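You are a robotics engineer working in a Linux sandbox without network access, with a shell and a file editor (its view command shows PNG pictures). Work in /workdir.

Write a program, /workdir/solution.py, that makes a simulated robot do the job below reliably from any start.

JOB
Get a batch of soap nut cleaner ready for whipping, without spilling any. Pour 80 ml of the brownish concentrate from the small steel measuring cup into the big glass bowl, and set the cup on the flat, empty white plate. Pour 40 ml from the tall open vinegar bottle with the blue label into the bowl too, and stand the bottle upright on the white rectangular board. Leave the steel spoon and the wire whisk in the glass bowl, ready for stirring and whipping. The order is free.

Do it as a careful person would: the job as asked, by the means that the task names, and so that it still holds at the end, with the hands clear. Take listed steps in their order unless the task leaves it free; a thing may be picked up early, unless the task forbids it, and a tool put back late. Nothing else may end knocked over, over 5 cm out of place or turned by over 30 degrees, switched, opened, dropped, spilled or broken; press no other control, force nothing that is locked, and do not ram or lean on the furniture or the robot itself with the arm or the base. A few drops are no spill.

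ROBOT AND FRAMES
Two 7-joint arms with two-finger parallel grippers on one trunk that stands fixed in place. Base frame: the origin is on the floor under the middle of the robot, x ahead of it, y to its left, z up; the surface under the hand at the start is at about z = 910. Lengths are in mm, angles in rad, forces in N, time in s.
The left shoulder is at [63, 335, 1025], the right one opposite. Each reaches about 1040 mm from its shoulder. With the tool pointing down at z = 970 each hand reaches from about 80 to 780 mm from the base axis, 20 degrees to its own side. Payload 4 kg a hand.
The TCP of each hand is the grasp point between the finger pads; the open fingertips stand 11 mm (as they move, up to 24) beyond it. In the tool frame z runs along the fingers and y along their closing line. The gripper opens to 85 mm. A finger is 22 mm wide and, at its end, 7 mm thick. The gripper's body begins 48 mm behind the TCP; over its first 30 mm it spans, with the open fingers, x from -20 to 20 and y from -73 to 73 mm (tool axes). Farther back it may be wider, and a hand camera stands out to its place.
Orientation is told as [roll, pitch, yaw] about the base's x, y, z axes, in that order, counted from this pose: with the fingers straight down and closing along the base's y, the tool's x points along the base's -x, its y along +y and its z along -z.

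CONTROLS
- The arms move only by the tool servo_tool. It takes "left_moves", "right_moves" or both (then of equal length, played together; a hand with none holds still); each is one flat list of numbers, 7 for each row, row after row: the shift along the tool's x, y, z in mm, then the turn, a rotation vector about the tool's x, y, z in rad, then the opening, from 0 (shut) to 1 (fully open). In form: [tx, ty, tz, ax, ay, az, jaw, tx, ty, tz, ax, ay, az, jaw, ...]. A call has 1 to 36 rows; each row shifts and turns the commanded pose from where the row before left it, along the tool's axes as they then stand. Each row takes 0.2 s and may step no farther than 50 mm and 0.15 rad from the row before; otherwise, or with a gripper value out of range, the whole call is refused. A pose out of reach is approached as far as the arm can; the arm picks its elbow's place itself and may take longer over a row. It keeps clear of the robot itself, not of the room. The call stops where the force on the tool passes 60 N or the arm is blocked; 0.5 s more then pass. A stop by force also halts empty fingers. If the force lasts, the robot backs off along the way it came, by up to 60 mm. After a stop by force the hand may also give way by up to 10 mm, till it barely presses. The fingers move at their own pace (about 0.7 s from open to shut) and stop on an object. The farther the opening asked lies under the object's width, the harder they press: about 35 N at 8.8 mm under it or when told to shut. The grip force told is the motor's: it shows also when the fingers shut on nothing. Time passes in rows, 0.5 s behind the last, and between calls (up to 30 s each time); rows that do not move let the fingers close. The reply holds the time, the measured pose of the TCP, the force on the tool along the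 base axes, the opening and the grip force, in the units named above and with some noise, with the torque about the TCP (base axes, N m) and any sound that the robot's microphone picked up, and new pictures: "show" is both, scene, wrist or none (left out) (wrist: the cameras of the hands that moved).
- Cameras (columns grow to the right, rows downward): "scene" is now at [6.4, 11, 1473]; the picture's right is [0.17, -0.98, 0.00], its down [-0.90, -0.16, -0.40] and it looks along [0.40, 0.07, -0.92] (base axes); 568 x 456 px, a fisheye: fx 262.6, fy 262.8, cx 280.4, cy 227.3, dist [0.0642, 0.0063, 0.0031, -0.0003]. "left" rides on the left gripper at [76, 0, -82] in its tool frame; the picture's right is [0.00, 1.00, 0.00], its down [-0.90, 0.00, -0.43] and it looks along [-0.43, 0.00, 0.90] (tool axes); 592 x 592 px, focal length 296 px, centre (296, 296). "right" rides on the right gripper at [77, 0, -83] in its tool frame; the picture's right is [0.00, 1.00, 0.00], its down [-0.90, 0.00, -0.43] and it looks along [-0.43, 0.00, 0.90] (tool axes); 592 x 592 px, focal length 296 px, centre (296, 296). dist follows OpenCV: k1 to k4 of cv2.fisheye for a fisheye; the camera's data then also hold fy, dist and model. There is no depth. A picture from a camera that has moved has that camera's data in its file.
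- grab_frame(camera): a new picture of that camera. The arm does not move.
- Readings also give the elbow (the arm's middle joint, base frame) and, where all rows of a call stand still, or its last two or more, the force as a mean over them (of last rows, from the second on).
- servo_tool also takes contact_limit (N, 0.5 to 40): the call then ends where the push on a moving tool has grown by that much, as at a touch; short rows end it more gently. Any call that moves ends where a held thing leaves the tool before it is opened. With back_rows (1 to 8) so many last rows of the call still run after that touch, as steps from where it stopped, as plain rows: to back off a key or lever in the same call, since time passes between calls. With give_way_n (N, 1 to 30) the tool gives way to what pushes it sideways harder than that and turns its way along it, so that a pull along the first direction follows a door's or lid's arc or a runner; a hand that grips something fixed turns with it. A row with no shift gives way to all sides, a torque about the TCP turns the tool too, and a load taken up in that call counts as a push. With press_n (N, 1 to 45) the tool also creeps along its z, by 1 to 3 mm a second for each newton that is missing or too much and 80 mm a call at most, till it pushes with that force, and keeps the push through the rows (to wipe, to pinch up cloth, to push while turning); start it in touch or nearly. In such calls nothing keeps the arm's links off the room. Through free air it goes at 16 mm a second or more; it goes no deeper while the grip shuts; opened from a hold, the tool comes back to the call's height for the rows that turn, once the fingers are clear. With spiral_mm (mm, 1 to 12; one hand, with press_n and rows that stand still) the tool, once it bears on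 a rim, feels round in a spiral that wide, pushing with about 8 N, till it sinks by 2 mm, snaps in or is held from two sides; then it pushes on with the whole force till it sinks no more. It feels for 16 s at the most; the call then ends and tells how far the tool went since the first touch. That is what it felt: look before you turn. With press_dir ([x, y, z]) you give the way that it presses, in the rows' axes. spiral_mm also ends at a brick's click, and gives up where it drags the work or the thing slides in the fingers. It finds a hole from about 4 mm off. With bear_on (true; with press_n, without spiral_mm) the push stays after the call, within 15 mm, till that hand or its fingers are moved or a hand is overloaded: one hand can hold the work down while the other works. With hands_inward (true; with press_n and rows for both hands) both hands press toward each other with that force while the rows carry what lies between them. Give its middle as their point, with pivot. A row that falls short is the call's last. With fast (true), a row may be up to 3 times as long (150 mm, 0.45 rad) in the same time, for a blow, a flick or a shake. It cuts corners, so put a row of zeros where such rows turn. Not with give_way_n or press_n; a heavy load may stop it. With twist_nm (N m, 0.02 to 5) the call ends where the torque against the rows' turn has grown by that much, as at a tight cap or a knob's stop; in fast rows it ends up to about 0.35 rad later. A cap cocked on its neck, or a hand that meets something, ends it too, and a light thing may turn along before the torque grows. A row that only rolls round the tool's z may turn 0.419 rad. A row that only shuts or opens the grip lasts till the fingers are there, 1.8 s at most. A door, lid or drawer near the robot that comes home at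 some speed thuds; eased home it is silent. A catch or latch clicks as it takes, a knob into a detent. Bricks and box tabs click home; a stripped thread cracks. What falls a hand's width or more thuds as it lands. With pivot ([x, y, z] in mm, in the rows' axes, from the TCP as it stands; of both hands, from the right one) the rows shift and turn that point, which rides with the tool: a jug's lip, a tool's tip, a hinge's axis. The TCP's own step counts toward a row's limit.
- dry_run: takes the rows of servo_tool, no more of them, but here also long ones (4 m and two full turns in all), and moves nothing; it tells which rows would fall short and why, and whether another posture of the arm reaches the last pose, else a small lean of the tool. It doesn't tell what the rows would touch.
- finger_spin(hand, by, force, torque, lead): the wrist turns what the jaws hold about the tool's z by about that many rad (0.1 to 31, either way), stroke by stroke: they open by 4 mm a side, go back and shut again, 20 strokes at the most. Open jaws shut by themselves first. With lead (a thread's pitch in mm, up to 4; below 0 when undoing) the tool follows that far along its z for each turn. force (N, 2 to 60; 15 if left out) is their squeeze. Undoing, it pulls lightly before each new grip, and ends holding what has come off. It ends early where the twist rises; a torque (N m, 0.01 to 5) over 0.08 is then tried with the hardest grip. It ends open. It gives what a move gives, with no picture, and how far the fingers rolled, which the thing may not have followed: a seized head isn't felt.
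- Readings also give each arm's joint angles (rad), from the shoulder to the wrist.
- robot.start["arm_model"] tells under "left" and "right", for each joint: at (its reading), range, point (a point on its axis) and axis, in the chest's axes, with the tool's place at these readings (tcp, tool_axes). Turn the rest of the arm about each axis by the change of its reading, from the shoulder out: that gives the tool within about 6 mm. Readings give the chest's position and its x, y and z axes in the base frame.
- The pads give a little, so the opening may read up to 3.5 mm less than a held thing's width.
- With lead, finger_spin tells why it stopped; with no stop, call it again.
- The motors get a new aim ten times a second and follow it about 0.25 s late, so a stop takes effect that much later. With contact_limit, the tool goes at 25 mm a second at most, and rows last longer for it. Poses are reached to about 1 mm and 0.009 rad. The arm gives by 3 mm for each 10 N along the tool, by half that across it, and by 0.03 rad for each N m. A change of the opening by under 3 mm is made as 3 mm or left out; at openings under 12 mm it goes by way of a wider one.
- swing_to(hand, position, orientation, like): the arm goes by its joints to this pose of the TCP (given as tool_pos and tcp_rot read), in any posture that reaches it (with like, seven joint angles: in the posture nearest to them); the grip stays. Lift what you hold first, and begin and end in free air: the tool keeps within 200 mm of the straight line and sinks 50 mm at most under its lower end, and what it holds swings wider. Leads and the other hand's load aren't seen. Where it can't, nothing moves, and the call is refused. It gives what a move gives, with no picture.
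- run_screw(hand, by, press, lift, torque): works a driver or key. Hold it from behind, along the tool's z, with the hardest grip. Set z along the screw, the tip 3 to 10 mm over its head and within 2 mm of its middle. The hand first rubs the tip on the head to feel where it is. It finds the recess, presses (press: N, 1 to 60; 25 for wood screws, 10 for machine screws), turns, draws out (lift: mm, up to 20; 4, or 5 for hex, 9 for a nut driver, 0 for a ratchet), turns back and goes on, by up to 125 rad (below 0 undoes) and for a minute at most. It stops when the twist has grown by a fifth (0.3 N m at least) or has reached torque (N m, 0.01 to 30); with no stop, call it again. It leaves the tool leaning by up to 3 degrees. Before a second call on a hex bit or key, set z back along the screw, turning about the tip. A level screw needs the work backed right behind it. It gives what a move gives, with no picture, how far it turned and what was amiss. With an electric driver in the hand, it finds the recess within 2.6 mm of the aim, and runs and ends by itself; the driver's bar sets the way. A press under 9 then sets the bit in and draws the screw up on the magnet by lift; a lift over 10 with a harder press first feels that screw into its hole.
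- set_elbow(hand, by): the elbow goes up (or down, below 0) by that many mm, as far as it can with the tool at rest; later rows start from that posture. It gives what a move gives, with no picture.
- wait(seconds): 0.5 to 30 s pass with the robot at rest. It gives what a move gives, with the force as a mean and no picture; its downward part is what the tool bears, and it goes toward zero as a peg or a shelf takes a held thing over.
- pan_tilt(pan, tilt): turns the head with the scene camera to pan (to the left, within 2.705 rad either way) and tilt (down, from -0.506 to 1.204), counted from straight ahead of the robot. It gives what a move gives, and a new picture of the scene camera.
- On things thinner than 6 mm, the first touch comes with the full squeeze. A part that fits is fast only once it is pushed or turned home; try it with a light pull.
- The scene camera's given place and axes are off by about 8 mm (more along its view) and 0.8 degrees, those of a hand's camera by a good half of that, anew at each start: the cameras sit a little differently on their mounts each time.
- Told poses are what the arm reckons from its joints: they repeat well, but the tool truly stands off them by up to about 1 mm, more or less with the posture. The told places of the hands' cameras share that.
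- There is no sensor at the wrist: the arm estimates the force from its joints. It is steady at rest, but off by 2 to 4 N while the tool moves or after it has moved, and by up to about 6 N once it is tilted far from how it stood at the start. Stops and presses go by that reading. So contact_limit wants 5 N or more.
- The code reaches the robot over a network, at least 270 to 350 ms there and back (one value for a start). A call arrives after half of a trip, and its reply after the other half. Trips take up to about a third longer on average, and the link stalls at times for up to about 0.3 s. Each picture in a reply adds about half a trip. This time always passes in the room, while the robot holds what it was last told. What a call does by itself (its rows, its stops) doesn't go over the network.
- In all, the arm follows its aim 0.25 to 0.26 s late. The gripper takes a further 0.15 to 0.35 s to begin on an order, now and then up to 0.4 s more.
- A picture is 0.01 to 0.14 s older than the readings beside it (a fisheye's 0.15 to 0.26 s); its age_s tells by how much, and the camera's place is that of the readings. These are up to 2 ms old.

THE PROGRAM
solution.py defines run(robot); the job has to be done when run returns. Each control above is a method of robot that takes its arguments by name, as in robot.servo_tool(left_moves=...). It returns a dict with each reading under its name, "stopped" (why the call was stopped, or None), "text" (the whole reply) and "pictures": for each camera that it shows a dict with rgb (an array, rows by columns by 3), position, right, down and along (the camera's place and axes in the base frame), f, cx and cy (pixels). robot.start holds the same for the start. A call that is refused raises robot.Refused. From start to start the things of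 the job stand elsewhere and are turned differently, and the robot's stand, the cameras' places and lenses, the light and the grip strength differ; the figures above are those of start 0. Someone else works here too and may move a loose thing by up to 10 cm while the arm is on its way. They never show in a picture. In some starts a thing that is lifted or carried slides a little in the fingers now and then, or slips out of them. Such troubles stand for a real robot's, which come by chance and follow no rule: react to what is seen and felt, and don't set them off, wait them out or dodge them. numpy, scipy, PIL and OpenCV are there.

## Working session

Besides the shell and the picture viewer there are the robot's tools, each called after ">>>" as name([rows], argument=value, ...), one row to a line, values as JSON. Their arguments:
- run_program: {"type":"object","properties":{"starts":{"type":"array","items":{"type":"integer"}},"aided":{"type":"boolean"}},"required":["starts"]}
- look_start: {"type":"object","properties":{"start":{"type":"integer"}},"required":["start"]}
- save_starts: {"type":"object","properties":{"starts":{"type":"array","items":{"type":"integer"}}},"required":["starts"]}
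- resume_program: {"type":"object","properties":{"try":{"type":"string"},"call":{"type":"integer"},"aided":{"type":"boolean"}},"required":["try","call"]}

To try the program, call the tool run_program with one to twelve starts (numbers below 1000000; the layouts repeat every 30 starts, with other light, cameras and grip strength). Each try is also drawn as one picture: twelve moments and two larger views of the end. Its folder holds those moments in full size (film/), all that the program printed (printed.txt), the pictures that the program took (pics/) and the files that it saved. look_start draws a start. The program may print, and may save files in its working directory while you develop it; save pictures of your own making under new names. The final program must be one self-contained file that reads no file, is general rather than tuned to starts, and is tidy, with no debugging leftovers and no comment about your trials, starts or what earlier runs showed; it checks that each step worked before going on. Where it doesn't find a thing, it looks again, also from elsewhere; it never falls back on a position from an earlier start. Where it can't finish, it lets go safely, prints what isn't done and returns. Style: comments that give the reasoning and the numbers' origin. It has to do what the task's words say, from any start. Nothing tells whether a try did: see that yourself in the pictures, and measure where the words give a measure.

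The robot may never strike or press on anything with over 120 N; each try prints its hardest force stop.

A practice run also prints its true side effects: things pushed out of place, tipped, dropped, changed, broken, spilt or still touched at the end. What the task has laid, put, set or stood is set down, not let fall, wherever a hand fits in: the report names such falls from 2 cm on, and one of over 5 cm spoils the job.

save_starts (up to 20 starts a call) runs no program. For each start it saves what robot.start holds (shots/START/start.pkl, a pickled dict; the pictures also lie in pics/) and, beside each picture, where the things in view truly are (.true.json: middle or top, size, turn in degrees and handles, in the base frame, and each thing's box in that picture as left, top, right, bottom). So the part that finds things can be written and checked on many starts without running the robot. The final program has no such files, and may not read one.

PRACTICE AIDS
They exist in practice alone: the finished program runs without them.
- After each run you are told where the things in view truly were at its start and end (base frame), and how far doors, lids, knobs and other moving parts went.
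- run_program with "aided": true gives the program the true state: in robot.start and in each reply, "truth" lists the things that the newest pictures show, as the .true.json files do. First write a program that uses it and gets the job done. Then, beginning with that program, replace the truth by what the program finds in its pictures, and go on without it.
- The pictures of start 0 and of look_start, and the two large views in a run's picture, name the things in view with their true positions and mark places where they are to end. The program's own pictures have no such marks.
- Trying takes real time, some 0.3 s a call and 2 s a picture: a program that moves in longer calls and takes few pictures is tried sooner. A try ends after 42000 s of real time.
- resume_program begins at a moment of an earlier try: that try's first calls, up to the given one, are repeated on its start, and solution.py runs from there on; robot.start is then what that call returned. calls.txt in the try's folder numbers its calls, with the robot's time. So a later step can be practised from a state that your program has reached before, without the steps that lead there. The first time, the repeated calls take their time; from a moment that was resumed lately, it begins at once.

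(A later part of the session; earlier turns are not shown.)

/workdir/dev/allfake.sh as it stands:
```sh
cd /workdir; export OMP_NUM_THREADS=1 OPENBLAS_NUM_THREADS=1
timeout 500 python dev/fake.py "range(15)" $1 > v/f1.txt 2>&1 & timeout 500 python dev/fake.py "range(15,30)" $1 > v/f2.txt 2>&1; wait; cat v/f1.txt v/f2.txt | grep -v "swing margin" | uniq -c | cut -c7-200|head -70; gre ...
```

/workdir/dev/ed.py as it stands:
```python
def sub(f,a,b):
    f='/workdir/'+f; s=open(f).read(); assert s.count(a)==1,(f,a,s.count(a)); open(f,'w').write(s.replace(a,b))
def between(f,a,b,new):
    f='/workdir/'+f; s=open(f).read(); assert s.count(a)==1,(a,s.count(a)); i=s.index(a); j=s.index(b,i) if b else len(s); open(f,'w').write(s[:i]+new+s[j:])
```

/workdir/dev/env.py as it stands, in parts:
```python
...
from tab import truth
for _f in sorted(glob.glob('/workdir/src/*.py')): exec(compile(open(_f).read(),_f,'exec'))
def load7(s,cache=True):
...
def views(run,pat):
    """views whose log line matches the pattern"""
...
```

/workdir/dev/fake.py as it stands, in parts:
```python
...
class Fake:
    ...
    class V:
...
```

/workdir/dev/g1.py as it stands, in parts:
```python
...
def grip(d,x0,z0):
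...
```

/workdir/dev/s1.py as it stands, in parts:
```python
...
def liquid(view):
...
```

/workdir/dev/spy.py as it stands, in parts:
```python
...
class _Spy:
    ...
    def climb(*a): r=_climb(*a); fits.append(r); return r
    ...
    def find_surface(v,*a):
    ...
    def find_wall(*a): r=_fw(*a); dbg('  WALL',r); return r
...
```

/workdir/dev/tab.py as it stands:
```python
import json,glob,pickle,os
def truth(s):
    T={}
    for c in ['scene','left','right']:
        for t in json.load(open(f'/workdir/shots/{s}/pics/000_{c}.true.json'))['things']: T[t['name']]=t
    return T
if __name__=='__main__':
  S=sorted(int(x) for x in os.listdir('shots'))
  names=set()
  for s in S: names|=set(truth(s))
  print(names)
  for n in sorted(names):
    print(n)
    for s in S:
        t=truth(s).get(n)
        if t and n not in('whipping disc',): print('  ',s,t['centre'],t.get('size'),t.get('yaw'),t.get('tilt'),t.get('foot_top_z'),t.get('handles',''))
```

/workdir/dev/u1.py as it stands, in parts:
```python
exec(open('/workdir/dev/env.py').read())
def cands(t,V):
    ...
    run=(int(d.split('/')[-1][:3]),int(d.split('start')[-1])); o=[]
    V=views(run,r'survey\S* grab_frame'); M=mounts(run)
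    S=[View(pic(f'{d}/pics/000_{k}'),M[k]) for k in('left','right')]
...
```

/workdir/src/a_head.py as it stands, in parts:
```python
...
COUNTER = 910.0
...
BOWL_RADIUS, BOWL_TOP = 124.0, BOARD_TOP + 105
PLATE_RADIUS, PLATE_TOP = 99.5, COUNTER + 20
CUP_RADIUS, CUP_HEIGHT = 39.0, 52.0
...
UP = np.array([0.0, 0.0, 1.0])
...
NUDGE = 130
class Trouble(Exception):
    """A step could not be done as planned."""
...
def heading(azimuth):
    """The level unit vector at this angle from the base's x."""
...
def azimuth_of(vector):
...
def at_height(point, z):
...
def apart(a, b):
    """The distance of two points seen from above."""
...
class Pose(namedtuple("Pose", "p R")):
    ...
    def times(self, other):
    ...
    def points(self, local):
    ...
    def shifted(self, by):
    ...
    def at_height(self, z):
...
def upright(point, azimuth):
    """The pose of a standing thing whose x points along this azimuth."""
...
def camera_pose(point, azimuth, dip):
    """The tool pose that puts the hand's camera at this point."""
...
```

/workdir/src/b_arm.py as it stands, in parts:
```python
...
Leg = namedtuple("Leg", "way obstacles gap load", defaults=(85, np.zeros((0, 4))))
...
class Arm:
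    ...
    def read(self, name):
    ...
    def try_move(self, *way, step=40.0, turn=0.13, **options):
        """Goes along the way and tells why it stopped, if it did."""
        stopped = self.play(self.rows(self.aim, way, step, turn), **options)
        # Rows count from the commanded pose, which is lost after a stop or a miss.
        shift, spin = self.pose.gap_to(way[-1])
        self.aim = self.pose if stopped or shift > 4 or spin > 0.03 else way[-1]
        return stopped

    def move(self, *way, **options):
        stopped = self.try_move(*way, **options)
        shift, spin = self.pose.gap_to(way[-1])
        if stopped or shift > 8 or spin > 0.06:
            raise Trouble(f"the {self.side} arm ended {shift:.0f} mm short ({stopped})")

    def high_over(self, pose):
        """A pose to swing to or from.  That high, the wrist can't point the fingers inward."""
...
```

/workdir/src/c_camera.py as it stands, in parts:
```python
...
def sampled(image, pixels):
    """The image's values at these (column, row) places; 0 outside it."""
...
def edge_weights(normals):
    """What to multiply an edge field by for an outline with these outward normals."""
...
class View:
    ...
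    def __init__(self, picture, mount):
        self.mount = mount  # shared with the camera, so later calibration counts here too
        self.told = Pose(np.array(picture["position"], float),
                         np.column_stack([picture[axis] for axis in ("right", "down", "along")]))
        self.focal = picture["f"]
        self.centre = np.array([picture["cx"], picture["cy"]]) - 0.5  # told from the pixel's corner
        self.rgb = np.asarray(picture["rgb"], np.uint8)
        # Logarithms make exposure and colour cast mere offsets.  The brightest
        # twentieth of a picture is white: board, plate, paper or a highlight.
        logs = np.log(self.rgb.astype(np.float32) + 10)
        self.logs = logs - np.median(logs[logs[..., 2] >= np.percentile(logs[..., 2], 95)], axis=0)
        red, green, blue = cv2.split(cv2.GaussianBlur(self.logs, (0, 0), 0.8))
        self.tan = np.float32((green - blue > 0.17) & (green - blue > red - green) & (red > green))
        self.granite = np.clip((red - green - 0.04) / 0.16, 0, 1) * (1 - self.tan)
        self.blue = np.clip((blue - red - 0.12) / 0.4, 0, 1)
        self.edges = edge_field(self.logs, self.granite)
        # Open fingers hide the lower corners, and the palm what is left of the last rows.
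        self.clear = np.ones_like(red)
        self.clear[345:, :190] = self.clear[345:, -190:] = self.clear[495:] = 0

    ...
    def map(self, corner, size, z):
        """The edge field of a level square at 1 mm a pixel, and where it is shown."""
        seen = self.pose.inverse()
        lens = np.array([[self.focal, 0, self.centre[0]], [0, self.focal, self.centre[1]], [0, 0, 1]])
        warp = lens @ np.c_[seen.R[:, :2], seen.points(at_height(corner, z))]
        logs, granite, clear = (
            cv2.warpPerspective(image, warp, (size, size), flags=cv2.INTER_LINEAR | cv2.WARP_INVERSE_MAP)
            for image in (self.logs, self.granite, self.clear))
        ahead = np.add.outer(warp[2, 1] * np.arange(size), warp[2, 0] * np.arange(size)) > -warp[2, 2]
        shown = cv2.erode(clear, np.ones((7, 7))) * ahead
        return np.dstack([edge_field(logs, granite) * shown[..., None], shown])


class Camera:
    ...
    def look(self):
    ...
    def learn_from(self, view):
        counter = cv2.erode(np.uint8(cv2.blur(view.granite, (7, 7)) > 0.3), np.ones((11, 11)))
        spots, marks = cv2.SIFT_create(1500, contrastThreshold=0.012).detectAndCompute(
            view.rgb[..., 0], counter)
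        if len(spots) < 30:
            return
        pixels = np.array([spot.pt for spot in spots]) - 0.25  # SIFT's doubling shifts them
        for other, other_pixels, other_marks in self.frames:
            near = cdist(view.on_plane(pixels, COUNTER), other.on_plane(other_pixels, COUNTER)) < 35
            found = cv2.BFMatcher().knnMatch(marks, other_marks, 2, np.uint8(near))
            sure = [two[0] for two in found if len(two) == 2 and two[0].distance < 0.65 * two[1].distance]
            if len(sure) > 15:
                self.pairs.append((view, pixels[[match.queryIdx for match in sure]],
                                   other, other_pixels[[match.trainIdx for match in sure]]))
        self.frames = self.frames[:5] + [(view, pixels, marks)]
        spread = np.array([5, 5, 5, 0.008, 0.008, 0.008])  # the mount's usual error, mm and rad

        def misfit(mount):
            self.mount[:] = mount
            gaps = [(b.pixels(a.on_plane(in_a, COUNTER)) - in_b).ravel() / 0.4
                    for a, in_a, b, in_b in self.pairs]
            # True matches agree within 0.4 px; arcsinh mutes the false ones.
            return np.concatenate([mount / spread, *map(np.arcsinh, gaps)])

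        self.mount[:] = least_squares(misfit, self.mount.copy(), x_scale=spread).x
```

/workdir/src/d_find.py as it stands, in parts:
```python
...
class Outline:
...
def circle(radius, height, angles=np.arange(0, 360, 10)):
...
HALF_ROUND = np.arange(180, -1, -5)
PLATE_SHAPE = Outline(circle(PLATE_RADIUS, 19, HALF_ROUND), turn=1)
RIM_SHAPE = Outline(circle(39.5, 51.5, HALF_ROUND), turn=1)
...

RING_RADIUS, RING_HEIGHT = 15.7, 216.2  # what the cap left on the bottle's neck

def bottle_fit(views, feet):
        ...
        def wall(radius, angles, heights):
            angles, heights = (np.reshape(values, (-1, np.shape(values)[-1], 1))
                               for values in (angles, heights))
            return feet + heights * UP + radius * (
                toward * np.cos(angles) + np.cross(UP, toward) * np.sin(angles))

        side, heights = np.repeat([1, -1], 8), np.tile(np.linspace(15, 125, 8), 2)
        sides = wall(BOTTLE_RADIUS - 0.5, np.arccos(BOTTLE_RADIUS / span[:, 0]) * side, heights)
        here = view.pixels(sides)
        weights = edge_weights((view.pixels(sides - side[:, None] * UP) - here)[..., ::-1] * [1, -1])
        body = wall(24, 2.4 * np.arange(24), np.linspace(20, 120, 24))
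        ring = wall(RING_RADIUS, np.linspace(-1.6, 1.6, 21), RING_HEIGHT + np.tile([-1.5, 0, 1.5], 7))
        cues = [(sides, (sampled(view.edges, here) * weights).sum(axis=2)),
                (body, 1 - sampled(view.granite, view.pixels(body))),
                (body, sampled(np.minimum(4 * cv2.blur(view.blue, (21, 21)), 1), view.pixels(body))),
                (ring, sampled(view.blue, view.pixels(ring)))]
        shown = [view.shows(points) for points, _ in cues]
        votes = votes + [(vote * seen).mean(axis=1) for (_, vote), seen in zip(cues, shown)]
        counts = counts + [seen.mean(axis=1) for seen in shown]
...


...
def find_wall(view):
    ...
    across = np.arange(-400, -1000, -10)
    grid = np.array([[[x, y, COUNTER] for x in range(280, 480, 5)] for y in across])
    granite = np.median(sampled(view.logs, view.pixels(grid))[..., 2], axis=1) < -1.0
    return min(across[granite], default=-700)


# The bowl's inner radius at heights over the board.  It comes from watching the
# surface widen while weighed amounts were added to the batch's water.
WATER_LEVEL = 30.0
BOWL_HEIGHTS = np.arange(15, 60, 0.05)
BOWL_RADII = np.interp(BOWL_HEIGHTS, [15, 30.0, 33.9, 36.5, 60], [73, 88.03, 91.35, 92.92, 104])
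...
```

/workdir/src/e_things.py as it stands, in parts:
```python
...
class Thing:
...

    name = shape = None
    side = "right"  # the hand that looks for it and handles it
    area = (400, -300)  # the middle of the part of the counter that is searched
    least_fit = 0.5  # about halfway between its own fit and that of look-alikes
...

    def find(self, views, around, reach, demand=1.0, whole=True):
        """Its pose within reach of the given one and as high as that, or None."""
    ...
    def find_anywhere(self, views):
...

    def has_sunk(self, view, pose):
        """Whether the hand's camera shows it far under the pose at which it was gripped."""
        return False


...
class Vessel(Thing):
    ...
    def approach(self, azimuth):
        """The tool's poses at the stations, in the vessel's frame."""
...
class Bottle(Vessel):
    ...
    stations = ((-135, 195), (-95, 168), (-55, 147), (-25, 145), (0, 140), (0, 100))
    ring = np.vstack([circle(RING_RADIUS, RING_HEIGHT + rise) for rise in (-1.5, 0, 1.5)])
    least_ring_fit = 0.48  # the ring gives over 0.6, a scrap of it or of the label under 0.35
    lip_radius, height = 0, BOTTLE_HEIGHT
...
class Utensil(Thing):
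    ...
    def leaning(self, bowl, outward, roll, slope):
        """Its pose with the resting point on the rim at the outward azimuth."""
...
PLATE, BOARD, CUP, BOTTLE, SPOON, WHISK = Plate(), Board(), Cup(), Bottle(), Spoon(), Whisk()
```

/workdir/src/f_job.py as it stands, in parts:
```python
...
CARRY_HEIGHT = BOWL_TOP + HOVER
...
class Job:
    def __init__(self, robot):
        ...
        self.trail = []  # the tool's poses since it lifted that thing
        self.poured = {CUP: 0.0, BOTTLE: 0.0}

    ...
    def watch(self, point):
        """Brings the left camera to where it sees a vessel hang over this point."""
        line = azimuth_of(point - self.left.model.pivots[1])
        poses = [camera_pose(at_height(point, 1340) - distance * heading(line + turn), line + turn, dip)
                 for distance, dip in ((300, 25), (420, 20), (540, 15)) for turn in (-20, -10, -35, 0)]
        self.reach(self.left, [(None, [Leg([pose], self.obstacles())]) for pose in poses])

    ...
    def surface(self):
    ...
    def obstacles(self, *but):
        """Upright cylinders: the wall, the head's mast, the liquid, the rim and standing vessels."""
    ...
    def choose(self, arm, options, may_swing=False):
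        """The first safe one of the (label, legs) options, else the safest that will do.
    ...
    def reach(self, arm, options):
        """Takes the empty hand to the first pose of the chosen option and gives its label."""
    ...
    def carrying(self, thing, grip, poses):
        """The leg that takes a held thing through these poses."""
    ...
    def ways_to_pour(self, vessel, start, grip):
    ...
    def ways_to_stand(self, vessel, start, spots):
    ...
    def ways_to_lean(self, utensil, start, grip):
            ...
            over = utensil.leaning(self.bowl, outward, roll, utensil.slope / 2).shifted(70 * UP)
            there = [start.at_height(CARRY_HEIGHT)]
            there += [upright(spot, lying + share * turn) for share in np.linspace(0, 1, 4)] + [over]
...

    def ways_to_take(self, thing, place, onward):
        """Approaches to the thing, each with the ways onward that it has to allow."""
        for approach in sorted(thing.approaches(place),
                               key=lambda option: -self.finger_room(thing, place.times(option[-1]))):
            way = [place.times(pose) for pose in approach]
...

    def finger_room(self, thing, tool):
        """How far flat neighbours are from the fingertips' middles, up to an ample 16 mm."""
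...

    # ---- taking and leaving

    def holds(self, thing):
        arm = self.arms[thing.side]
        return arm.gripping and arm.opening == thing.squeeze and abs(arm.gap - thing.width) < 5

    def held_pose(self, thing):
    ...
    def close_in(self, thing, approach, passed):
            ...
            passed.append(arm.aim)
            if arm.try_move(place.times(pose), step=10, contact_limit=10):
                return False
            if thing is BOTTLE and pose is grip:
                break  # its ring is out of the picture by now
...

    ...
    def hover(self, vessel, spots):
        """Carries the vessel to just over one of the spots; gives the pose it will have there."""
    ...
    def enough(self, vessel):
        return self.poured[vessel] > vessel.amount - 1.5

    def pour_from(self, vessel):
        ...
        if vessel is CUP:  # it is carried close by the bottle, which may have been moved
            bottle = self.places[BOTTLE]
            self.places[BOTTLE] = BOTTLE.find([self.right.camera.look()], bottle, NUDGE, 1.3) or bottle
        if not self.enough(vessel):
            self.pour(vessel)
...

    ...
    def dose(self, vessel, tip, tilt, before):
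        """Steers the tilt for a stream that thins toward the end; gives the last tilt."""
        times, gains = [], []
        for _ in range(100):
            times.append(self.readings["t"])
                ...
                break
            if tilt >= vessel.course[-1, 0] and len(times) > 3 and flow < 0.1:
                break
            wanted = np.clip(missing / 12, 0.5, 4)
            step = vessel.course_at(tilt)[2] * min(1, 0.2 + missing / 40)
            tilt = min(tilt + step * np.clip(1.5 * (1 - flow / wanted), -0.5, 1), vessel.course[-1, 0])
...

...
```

```bash
cd /workdir && cat > /tmp/e.py <<'EOF'
exec(open('/workdir/dev/ed.py').read())
sub('src/f_job.py','''        self.poured = {CUP''','''        self.snags = []  # places that the fingertips could not get to
        self.poured = {CUP''')
between('src/f_job.py','    def finger_room','    # ---- taking and leaving','''    def crowding(self, thing, tool):
        """Ranks a grip: by how often it snagged, then by how near flat neighbours lie."""
        tips = thing.fingertips(tool)
        rooms = [cdist(tips, self.places[other].points(other.shape.points)).min().round()
                 for other in (BOARD, SPOON, WHISK)
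                 if other is not thing and self.places.get(other)]
        # 16 mm around a fingertip's middle, half its width and 5 mm, are ample.
        return sum(cdist(tips, snag).min() < 10 for snag in self.snags), -min([16] + rooms)

''')
sub('src/f_job.py','key=lambda option: -self.finger_room(thing, place.times(option[-1]))):','key=lambda option: self.crowding(thing, place.times(option[-1]))):')
sub('src/f_job.py','''contact_limit=10):
                return False''','''contact_limit=10):
                self.snags.append(thing.fingertips(place.times(grip)))
                return False''')
sub('src/e_things.py','''    def has_sunk(self, view, pose):
        """Whether''','''    def fingertips(self, tool):
        return tool.points([[0, side * (self.opening / 2 + 4), 20] for side in (-1, 1)])

    def has_sunk(self, view, pose):
        """Whether''')
sub('src/d_find.py','''    return min(across[granite], default=-700)''','''    if not granite.any():
        raise Trouble("the counter's right end can't be seen")
    return across[granite].min()''')
EOF
python /tmp/e.py; cat src/*.py > /tmp/s.py; awk 'length>100{n++} END{print n, NR}' /tmp/s.py; python -m pyflakes /tmp/s.py 2>&1 | head; python -m black --version 2>&1 | head -1; grep -n '.\{101,\}' src/*.py | cut -c5-; python - <<'EOF'
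import re,collections
s=open('/tmp/s.py').read(); c=collections.Counter(re.findall(r'[A-Za-z_]\w*',re.sub(r'#.*','',s)))
import ast
names=set()
for n in ast.walk(ast.parse(s)):
    if isinstance(n,(ast.FunctionDef,ast.ClassDef)): names.add(n.name)
    if isinstance(n,ast.Name) and isinstance(n.ctx,ast.Store): names.add(n.id)
    if isinstance(n,ast.Attribute) and isinstance(n.ctx,ast.Store): names.add(n.attr)
print([n for n in names if c[n]<2])
EOF
```

```text
31 1416
python3.13: No module named pyflakes
python3.13: No module named black
b_arm.py:206:            self.try_move(clear, self.high_over(clear))  # the wrist's stop may end this a little early
c_camera.py:79:        lens = np.array([[self.focal, 0, self.centre[0]], [0, self.focal, self.centre[1]], [0, 0, 1]])
c_camera.py:82:            cv2.warpPerspective(image, warp, (size, size), flags=cv2.INTER_LINEAR | cv2.WARP_INVERSE_MAP)
c_camera.py:84:        ahead = np.add.outer(warp[2, 1] * np.arange(size), warp[2, 0] * np.arange(size)) > -warp[2, 2]
c_camera.py:114:            sure = [two[0] for two in found if len(two) == 2 and two[0].distance < 0.65 * two[1].distance]
d_find.py:41:        layers = sum(view.map(corner, 3 * cells, around.p[2] + self.points[:, 2].mean()) for view in views)
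d_find.py:124:        weights = edge_weights((view.pixels(sides - side[:, None] * UP) - here)[..., ::-1] * [1, -1])
d_find.py:126:        ring = wall(RING_RADIUS, np.linspace(-1.6, 1.6, 21), RING_HEIGHT + np.tile([-1.5, 0, 1.5], 7))
d_find.py:129:                (body, sampled(np.minimum(4 * cv2.blur(view.blue, (21, 21)), 1), view.pixels(body))),
d_find.py:185:        pixels = view.pixels(middle + spokes[:, None] * (radius + np.linspace(-span, span, 57))[:, None])
e_things.py:105:        return max(range(-4, 33, 3), key=lambda depth: climb(fit, pose.shifted(-depth * UP))[0]) > 10
e_things.py:129:        return [self.approach(azimuth - azimuth_of(place.R[:, 0])) for azimuth in (80, 100, 60, 120, 40)]
e_things.py:179:    balls = np.array([[-88, 0, 3, 7], [-55, 0, 6, 7], [15, 0, 10, 7], [55, 0, 12, 19], [78, 0, 14, 17]])
f_job.py:80:        poses = [camera_pose(at_height(point, 1340) - distance * heading(line + turn), line + turn, dip)
f_job.py:81:                 for distance, dip in ((300, 25), (420, 20), (540, 15)) for turn in (-20, -10, -35, 0)]
f_job.py:87:            pose = camera_pose(at_height(self.bowl, BOWL_TOP + height) - 130 * heading(-70), -70, 47)
f_job.py:122:        """Upright cylinders: the wall, the head's mast, the liquid, the rim and standing vessels."""
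f_job.py:125:        cylinders += [[*(self.bowl + point)[:2], 9, BOWL_TOP] for point in circle(BOWL_RADIUS - 8, 0)]
f_job.py:187:            yield goal, [self.carrying(vessel, self.grip, there), self.carrying(vessel, self.grip, [goal]),
f_job.py:199:            there += [upright(spot, lying + share * turn) for share in np.linspace(0, 1, 4)] + [over]
f_job.py:203:                         Leg([goal.shifted(25 * UP).times(grip)], self.obstacles(), utensil.opening)]
f_job.py:210:            there = [Leg(way[:1], self.obstacles()), Leg(way[1:], self.obstacles(thing), thing.opening)]
f_job.py:246:            arm.move(*[pose.at_height(max(pose.p[2], arm.aim.p[2])) for pose in passed[::-1]], step=15)
f_job.py:297:        goal, legs, _ = self.choose(self.right, self.ways_to_stand(vessel, self.held_pose(vessel), spots))
f_job.py:325:        self.right.move(*map(goal.times, vessel.approach(azimuth_of(self.grip.R[:, 2]))[-2::-1]), step=15)
f_job.py:357:            self.places[BOTTLE] = BOTTLE.find([self.right.camera.look()], bottle, NUDGE, 1.3) or bottle
f_job.py:368:        way, legs, _ = self.choose(self.right, self.ways_to_pour(vessel, self.held_pose(vessel), self.grip))
f_job.py:413:            tilt = min(tilt + step * np.clip(1.5 * (1 - flow / wanted), -0.5, 1), vessel.course[-1, 0])
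f_job.py:448:        goal = self.hover(bottle, sorted(corners, key=lambda spot: apart(spot, self.right.model.pivots[1])))
f_job.py:462:        goal, legs, _ = self.choose(self.left, self.ways_to_lean(utensil, self.held_pose(utensil), self.grip))
f_job.py:464:        self.left.try_move(*legs[1].way, goal.shifted(2 * UP).times(self.grip), step=5, contact_limit=7)
['PLATE_TOP']
```

```bash
cd /workdir && cp -r src /tmp/src_before && cat > /tmp/e.py <<'EOF'
exec(open('/workdir/dev/ed.py').read())
A,B,C,D,E,F=('src/%s.py'%n for n in('a_head','b_arm','c_camera','d_find','e_things','f_job'))
sub(A,'PLATE_RADIUS, PLATE_TOP = 99.5, COUNTER + 20','PLATE_RADIUS, PLATE_HEIGHT = 99.5, 19.0')
sub(D,'circle(PLATE_RADIUS, 19, HALF_ROUND)','circle(PLATE_RADIUS, PLATE_HEIGHT, HALF_ROUND)')
sub(B,'''            self.try_move(clear, self.high_over(clear))  # the wrist's stop may end this a little early
''','''            self.try_move(clear, self.high_over(clear))  # the wrist's stop may end this early
''')
sub(B,'''        """Goes along the way and tells why it stopped, if it did."""
''','''        """Goes along the way, by default just under a row's limits; tells why it stopped."""
''')
sub(B,'''        if stopped or shift > 8 or spin > 0.06:
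''','''        if stopped or shift > 8 or spin > 0.06:  # twice what the bottle's weight bends the arm
''')
between(C,'''        lens = np.array(''','''        shown = cv2.erode''','''        lens = np.c_[self.focal * np.eye(3, 2), [*self.centre, 1]]
        warp = lens @ np.c_[seen.R[:, :2], seen.points(at_height(corner, z))]
        flags = cv2.INTER_LINEAR | cv2.WARP_INVERSE_MAP
        logs, granite, clear = (cv2.warpPerspective(image, warp, (size, size), flags=flags)
                                for image in (self.logs, self.granite, self.clear))
        cells = np.arange(size)
        ahead = np.add.outer(warp[2, 1] * cells, warp[2, 0] * cells) > -warp[2, 2]
''')
sub(C,'''            sure = [two[0] for two in found if len(two) == 2 and two[0].distance < 0.65 * two[1].distance]
''','''            sure = [two[0] for two in found
                    if len(two) == 2 and two[0].distance < 0.65 * two[1].distance]
''')
sub(C,'''            near = cdist(view.on_plane''','''            # The mount's error parts a speckle's two places on the counter by under 35 mm.
            near = cdist(view.on_plane''')
sub(C,'''        red, green, blue = cv2.split(cv2.GaussianBlur(self.logs, (0, 0), 0.8))
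''','''        red, green, blue = cv2.split(cv2.GaussianBlur(self.logs, (0, 0), 0.8))
        # Each limit lies between grey and the colour of the liquid, the granite or the label.
''')
sub(D,'''        layers = sum(view.map(corner, 3 * cells, around.p[2] + self.points[:, 2].mean()) for view in views)
''','''        level = around.p[2] + self.points[:, 2].mean()
        layers = sum(view.map(corner, 3 * cells, level) for view in views)
''')
between(D,'''        here = view.pixels(sides)''','''                (ring, sampled''','''        here, onward = view.pixels(sides), view.pixels(sides - side[:, None] * UP)
        weights = edge_weights((onward - here)[..., ::-1] * [1, -1])
        body = wall(24, 2.4 * np.arange(24), np.linspace(20, 120, 24))  # by the golden angle
        ring = wall(RING_RADIUS, np.linspace(-1.6, 1.6, 21), np.tile(RING_HEIGHTS, 7))
        bluish = np.minimum(4 * cv2.blur(view.blue, (21, 21)), 1)  # a quarter of blue is enough
        cues = [(sides, (sampled(view.edges, here) * weights).sum(axis=2)),
                (body, 1 - sampled(view.granite, view.pixels(body))),
                (body, sampled(bluish, view.pixels(body))),
''')
sub(D,'''RING_RADIUS, RING_HEIGHT = 15.7, 216.2  # what''','''RING_RADIUS, RING_HEIGHTS = 15.7, (214.7, 216.2, 217.7)  # what''')
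sub(E,'''np.vstack([circle(RING_RADIUS, RING_HEIGHT + rise) for rise in (-1.5, 0, 1.5)])''','''np.vstack([circle(RING_RADIUS, height) for height in RING_HEIGHTS])''')
sub(D,'''        pixels = view.pixels(middle + spokes[:, None] * (radius + np.linspace(-span, span, 57))[:, None])
''','''        radii = radius + np.linspace(-span, span, 57)
        pixels = view.pixels(middle + spokes[:, None] * radii[:, None])
''')
sub(D,'''    granite = np.median(sampled''','''    # In blue, the wall has over a third of white's brightness and the granite far less.
    granite = np.median(sampled''')
sub(D,'''# The bowl's inner radius at heights over the board.  It comes from watching the
# surface widen while weighed amounts were added to the batch's water.
WATER_LEVEL = 30.0
''','''# The bowl's inner radius at heights over the board, gauged with weighed liquid.
# The batch's water, which is in the bowl already, stands at WATER_LEVEL.
WATER_LEVEL = 30.0
''')
sub(E,'''        return max(range(-4, 33, 3), key=lambda depth: climb(fit, pose.shifted(-depth * UP))[0]) > 10
''','''        depth = max(range(-4, 33, 3), key=lambda down: climb(fit, pose.shifted(-down * UP))[0])
        return depth > 10  # the rim has then passed the middle of the pads
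''')
sub(E,'''        return [self.approach(azimuth - azimuth_of(place.R[:, 0])) for azimuth in (80, 100, 60, 120, 40)]
''','''        own = azimuth_of(place.R[:, 0])
        return [self.approach(azimuth - own) for azimuth in (80, 100, 60, 120, 40)]
''')
sub(E,'''[15, 0, 10, 7], [55, 0, 12, 19], [78, 0, 14, 17]])''','''[15, 0, 10, 7],
                      [55, 0, 12, 19], [78, 0, 14, 17]])''')
sub(E,'''# the ring gives over 0.6, a scrap of it or of the label under 0.35''','''# halfway between a whole ring (0.6) and a scrap of blue (0.35)''')
sub(E,'''    name = shape = None
''','''    name = shape = None
    balls = None  # (x, y, z, radius) that cover it
''')
between(F,'''        poses = [camera_pose(at_height(point, 1340)''','''        self.reach(self.left, [(None, [Leg([pose], self.obstacles())]) for''','''        line, above = azimuth_of(point - self.left.model.pivots[1]), at_height(point, 1340)
        poses = [camera_pose(above - distance * heading(line + turn), line + turn, dip)
                 for distance, dip in ((300, 25), (420, 20), (540, 15))
                 for turn in (-20, -10, -35, 0)]
''')
sub(F,'''        line = azimuth_of(point - self.left.model.pivots[1])
''','')
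sub(F,'''            pose = camera_pose(at_height(self.bowl, BOWL_TOP + height) - 130 * heading(-70), -70, 47)
''','''            # From over the rim, the glass hides none of the surface.
            eye = at_height(self.bowl, BOWL_TOP + height) - 130 * heading(-70)
            pose = camera_pose(eye, -70, 47)
''')
sub(F,'''"""Upright cylinders: the wall, the head's mast, the liquid, the rim and standing vessels."""''','''"""Upright cylinders for wall, head's mast, liquid, bowl's rim and standing vessels."""''')
sub(F,'''        cylinders += [[*(self.bowl + point)[:2], 9, BOWL_TOP] for point in circle(BOWL_RADIUS - 8, 0)]
''','''        cylinders += [[x, y, 9, BOWL_TOP] for x, y, _ in self.bowl + circle(BOWL_RADIUS - 8, 0)]
''')
sub(F,'''            yield goal, [self.carrying(vessel, self.grip, there), self.carrying(vessel, self.grip, [goal]),
''','''            yield goal, [self.carrying(vessel, self.grip, there),
                         self.carrying(vessel, self.grip, [goal]),
''')
between(F,'''            there = [start.at_height(CARRY_HEIGHT)]''','''    def ways_to_take''','''            turning = [upright(spot, lying + share * turn) for share in np.linspace(0, 1, 4)]
            there = [start.at_height(CARRY_HEIGHT), *turning, over]
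            goal = utensil.leaning(self.bowl, outward, roll, utensil.slope)
            # The last leg lays the load on the rim, so only the hand has to keep clear there.
            down = Leg([goal.shifted(25 * UP).times(grip)], self.obstacles(), utensil.opening)
            yield goal, [self.carrying(utensil, grip, there), down]

''')
sub(F,'''            there = [Leg(way[:1], self.obstacles()), Leg(way[1:], self.obstacles(thing), thing.opening)]
''','''            there = [Leg(way[:1], self.obstacles()),
                     Leg(way[1:], self.obstacles(thing), thing.opening)]
''')
sub(F,'''            arm.move(*[pose.at_height(max(pose.p[2], arm.aim.p[2])) for pose in passed[::-1]], step=15)
''','''            back = [pose.at_height(max(pose.p[2], arm.aim.p[2])) for pose in passed[::-1]]
            arm.move(*back, step=15)
''')
sub(F,'''        goal, legs, _ = self.choose(self.right, self.ways_to_stand(vessel, self.held_pose(vessel), spots))
''','''        options = self.ways_to_stand(vessel, self.held_pose(vessel), spots)
        goal, legs, _ = self.choose(self.right, options)
''')
sub(F,'''        self.right.move(*map(goal.times, vessel.approach(azimuth_of(self.grip.R[:, 2]))[-2::-1]), step=15)
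''','''        approach = vessel.approach(azimuth_of(self.grip.R[:, 2]))
        self.right.move(*map(goal.times, approach[-2::-1]), step=15)
''')
sub(F,'''            bottle = self.places[BOTTLE]
            self.places[BOTTLE] = BOTTLE.find([self.right.camera.look()], bottle, NUDGE, 1.3) or bottle
''','''            seen = BOTTLE.find([self.right.camera.look()], self.places[BOTTLE], NUDGE, demand=1.3)
            self.places[BOTTLE] = seen or self.places[BOTTLE]  # near the cup's way, it shows well
''')
sub(F,'''        way, legs, _ = self.choose(self.right, self.ways_to_pour(vessel, self.held_pose(vessel), self.grip))
''','''        options = self.ways_to_pour(vessel, self.held_pose(vessel), self.grip)
        way, legs, _ = self.choose(self.right, options)
''')
sub(F,'''        times, gains = [], []
''','''        times, gains, steepest = [], [], vessel.course[-1, 0]
''')
sub(F,'''            if tilt >= vessel.course[-1, 0] and len(times) > 3 and flow < 0.1:
                break
            wanted = np.clip(missing / 12, 0.5, 4)
''','''            if tilt >= steepest and len(times) > 3 and flow < 0.1:
                break
            # A reading and a step take under 2 s, so the rest is spread over six of them.
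            wanted = np.clip(missing / 12, 0.5, 4)
''')
sub(F,'-0.5, 1), vessel.course[-1, 0])','-0.5, 1), steepest)')
sub(F,'''        goal = self.hover(bottle, sorted(corners, key=lambda spot: apart(spot, self.right.model.pivots[1])))
''','''        shoulder = self.right.model.pivots[1]
        goal = self.hover(bottle, sorted(corners, key=lambda spot: apart(spot, shoulder)))
''')
sub(F,'''        goal, legs, _ = self.choose(self.left, self.ways_to_lean(utensil, self.held_pose(utensil), self.grip))
''','''        options = self.ways_to_lean(utensil, self.held_pose(utensil), self.grip)
        goal, legs, _ = self.choose(self.left, options)
''')
sub(F,'''        self.left.try_move(*legs[1].way, goal.shifted(2 * UP).times(self.grip), step=5, contact_limit=7)
''','''        resting = goal.shifted(2 * UP).times(self.grip)
        self.left.try_move(*legs[1].way, resting, step=5, contact_limit=7)
''')
sub(F,'''        return self.poured[vessel] > vessel.amount - 1.5
''','''        return self.poured[vessel] > vessel.amount - 1.5  # half of the least that a top-up adds
''')
sub(F,'''        return arm.gripping and arm.opening == thing.squeeze and abs(arm.gap - thing.width) < 5
''','''        # The pads give by up to 3.5 mm.
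        return arm.gripping and arm.opening == thing.squeeze and abs(arm.gap - thing.width) < 5
''')
EOF
python /tmp/e.py; grep -n '.\{101,\}' src/*.py; cat > /tmp/cmp.py <<'EOF'
import glob,sys
src=open('/workdir/dev/env.py').read().replace('/workdir/src',sys.argv[1]); exec(src)
run=(13,44); V=views(run,r'survey\S* grab_frame')
for t in (BOTTLE,CUP,PLATE,BOARD,SPOON,WHISK):
    p=t.find_anywhere(V); print(t.name,p and p.p.round(2))
print(find_wall(V[0]),find_surface(V[1]))
EOF
python /tmp/cmp.py /tmp/src_before > /tmp/a.txt; python /tmp/cmp.py /workdir/src > /tmp/b.txt; diff /tmp/a.txt /tmp/b.txt && cat /tmp/b.txt; cat v/f1.txt v/f2.txt | sed 's/([0-9]*s)//g' > /tmp/f_old.txt; bash dev/allfake.sh >/dev/null; cat v/f1.txt v/f2.txt | sed 's/([0-9]*s)//g' | diff - /tmp/f_old.txt && echo same plans
```

```text
bottle [370.25 158.25 910.  ]
cup [299.75 -48.   910.  ]
plate [ 340.   -363.69  910.  ]
board [584.22 149.68 910.  ]
spoon [332.25 339.65 910.  ]
whisk None
-710 Surface(middle=array([584.84, 149.5 , 947.71]), volume=np.float64(300.3801202329193), roughness=np.float64(0.07365132826394216), tare_scale=np.float64(1.0040306643894894))
same plans
```

```bash
cd /workdir && cat src/*.py > solution.py && python -c "import solution" && rm -rf __pycache__ log.txt && grep -n "open(\|truth\|dbg\|pickle" solution.py; wc -l solution.py; md5sum solution.py
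```

```text
1442 solution.py
5411ad99421a22b390acc22cdd36e157  solution.py
```

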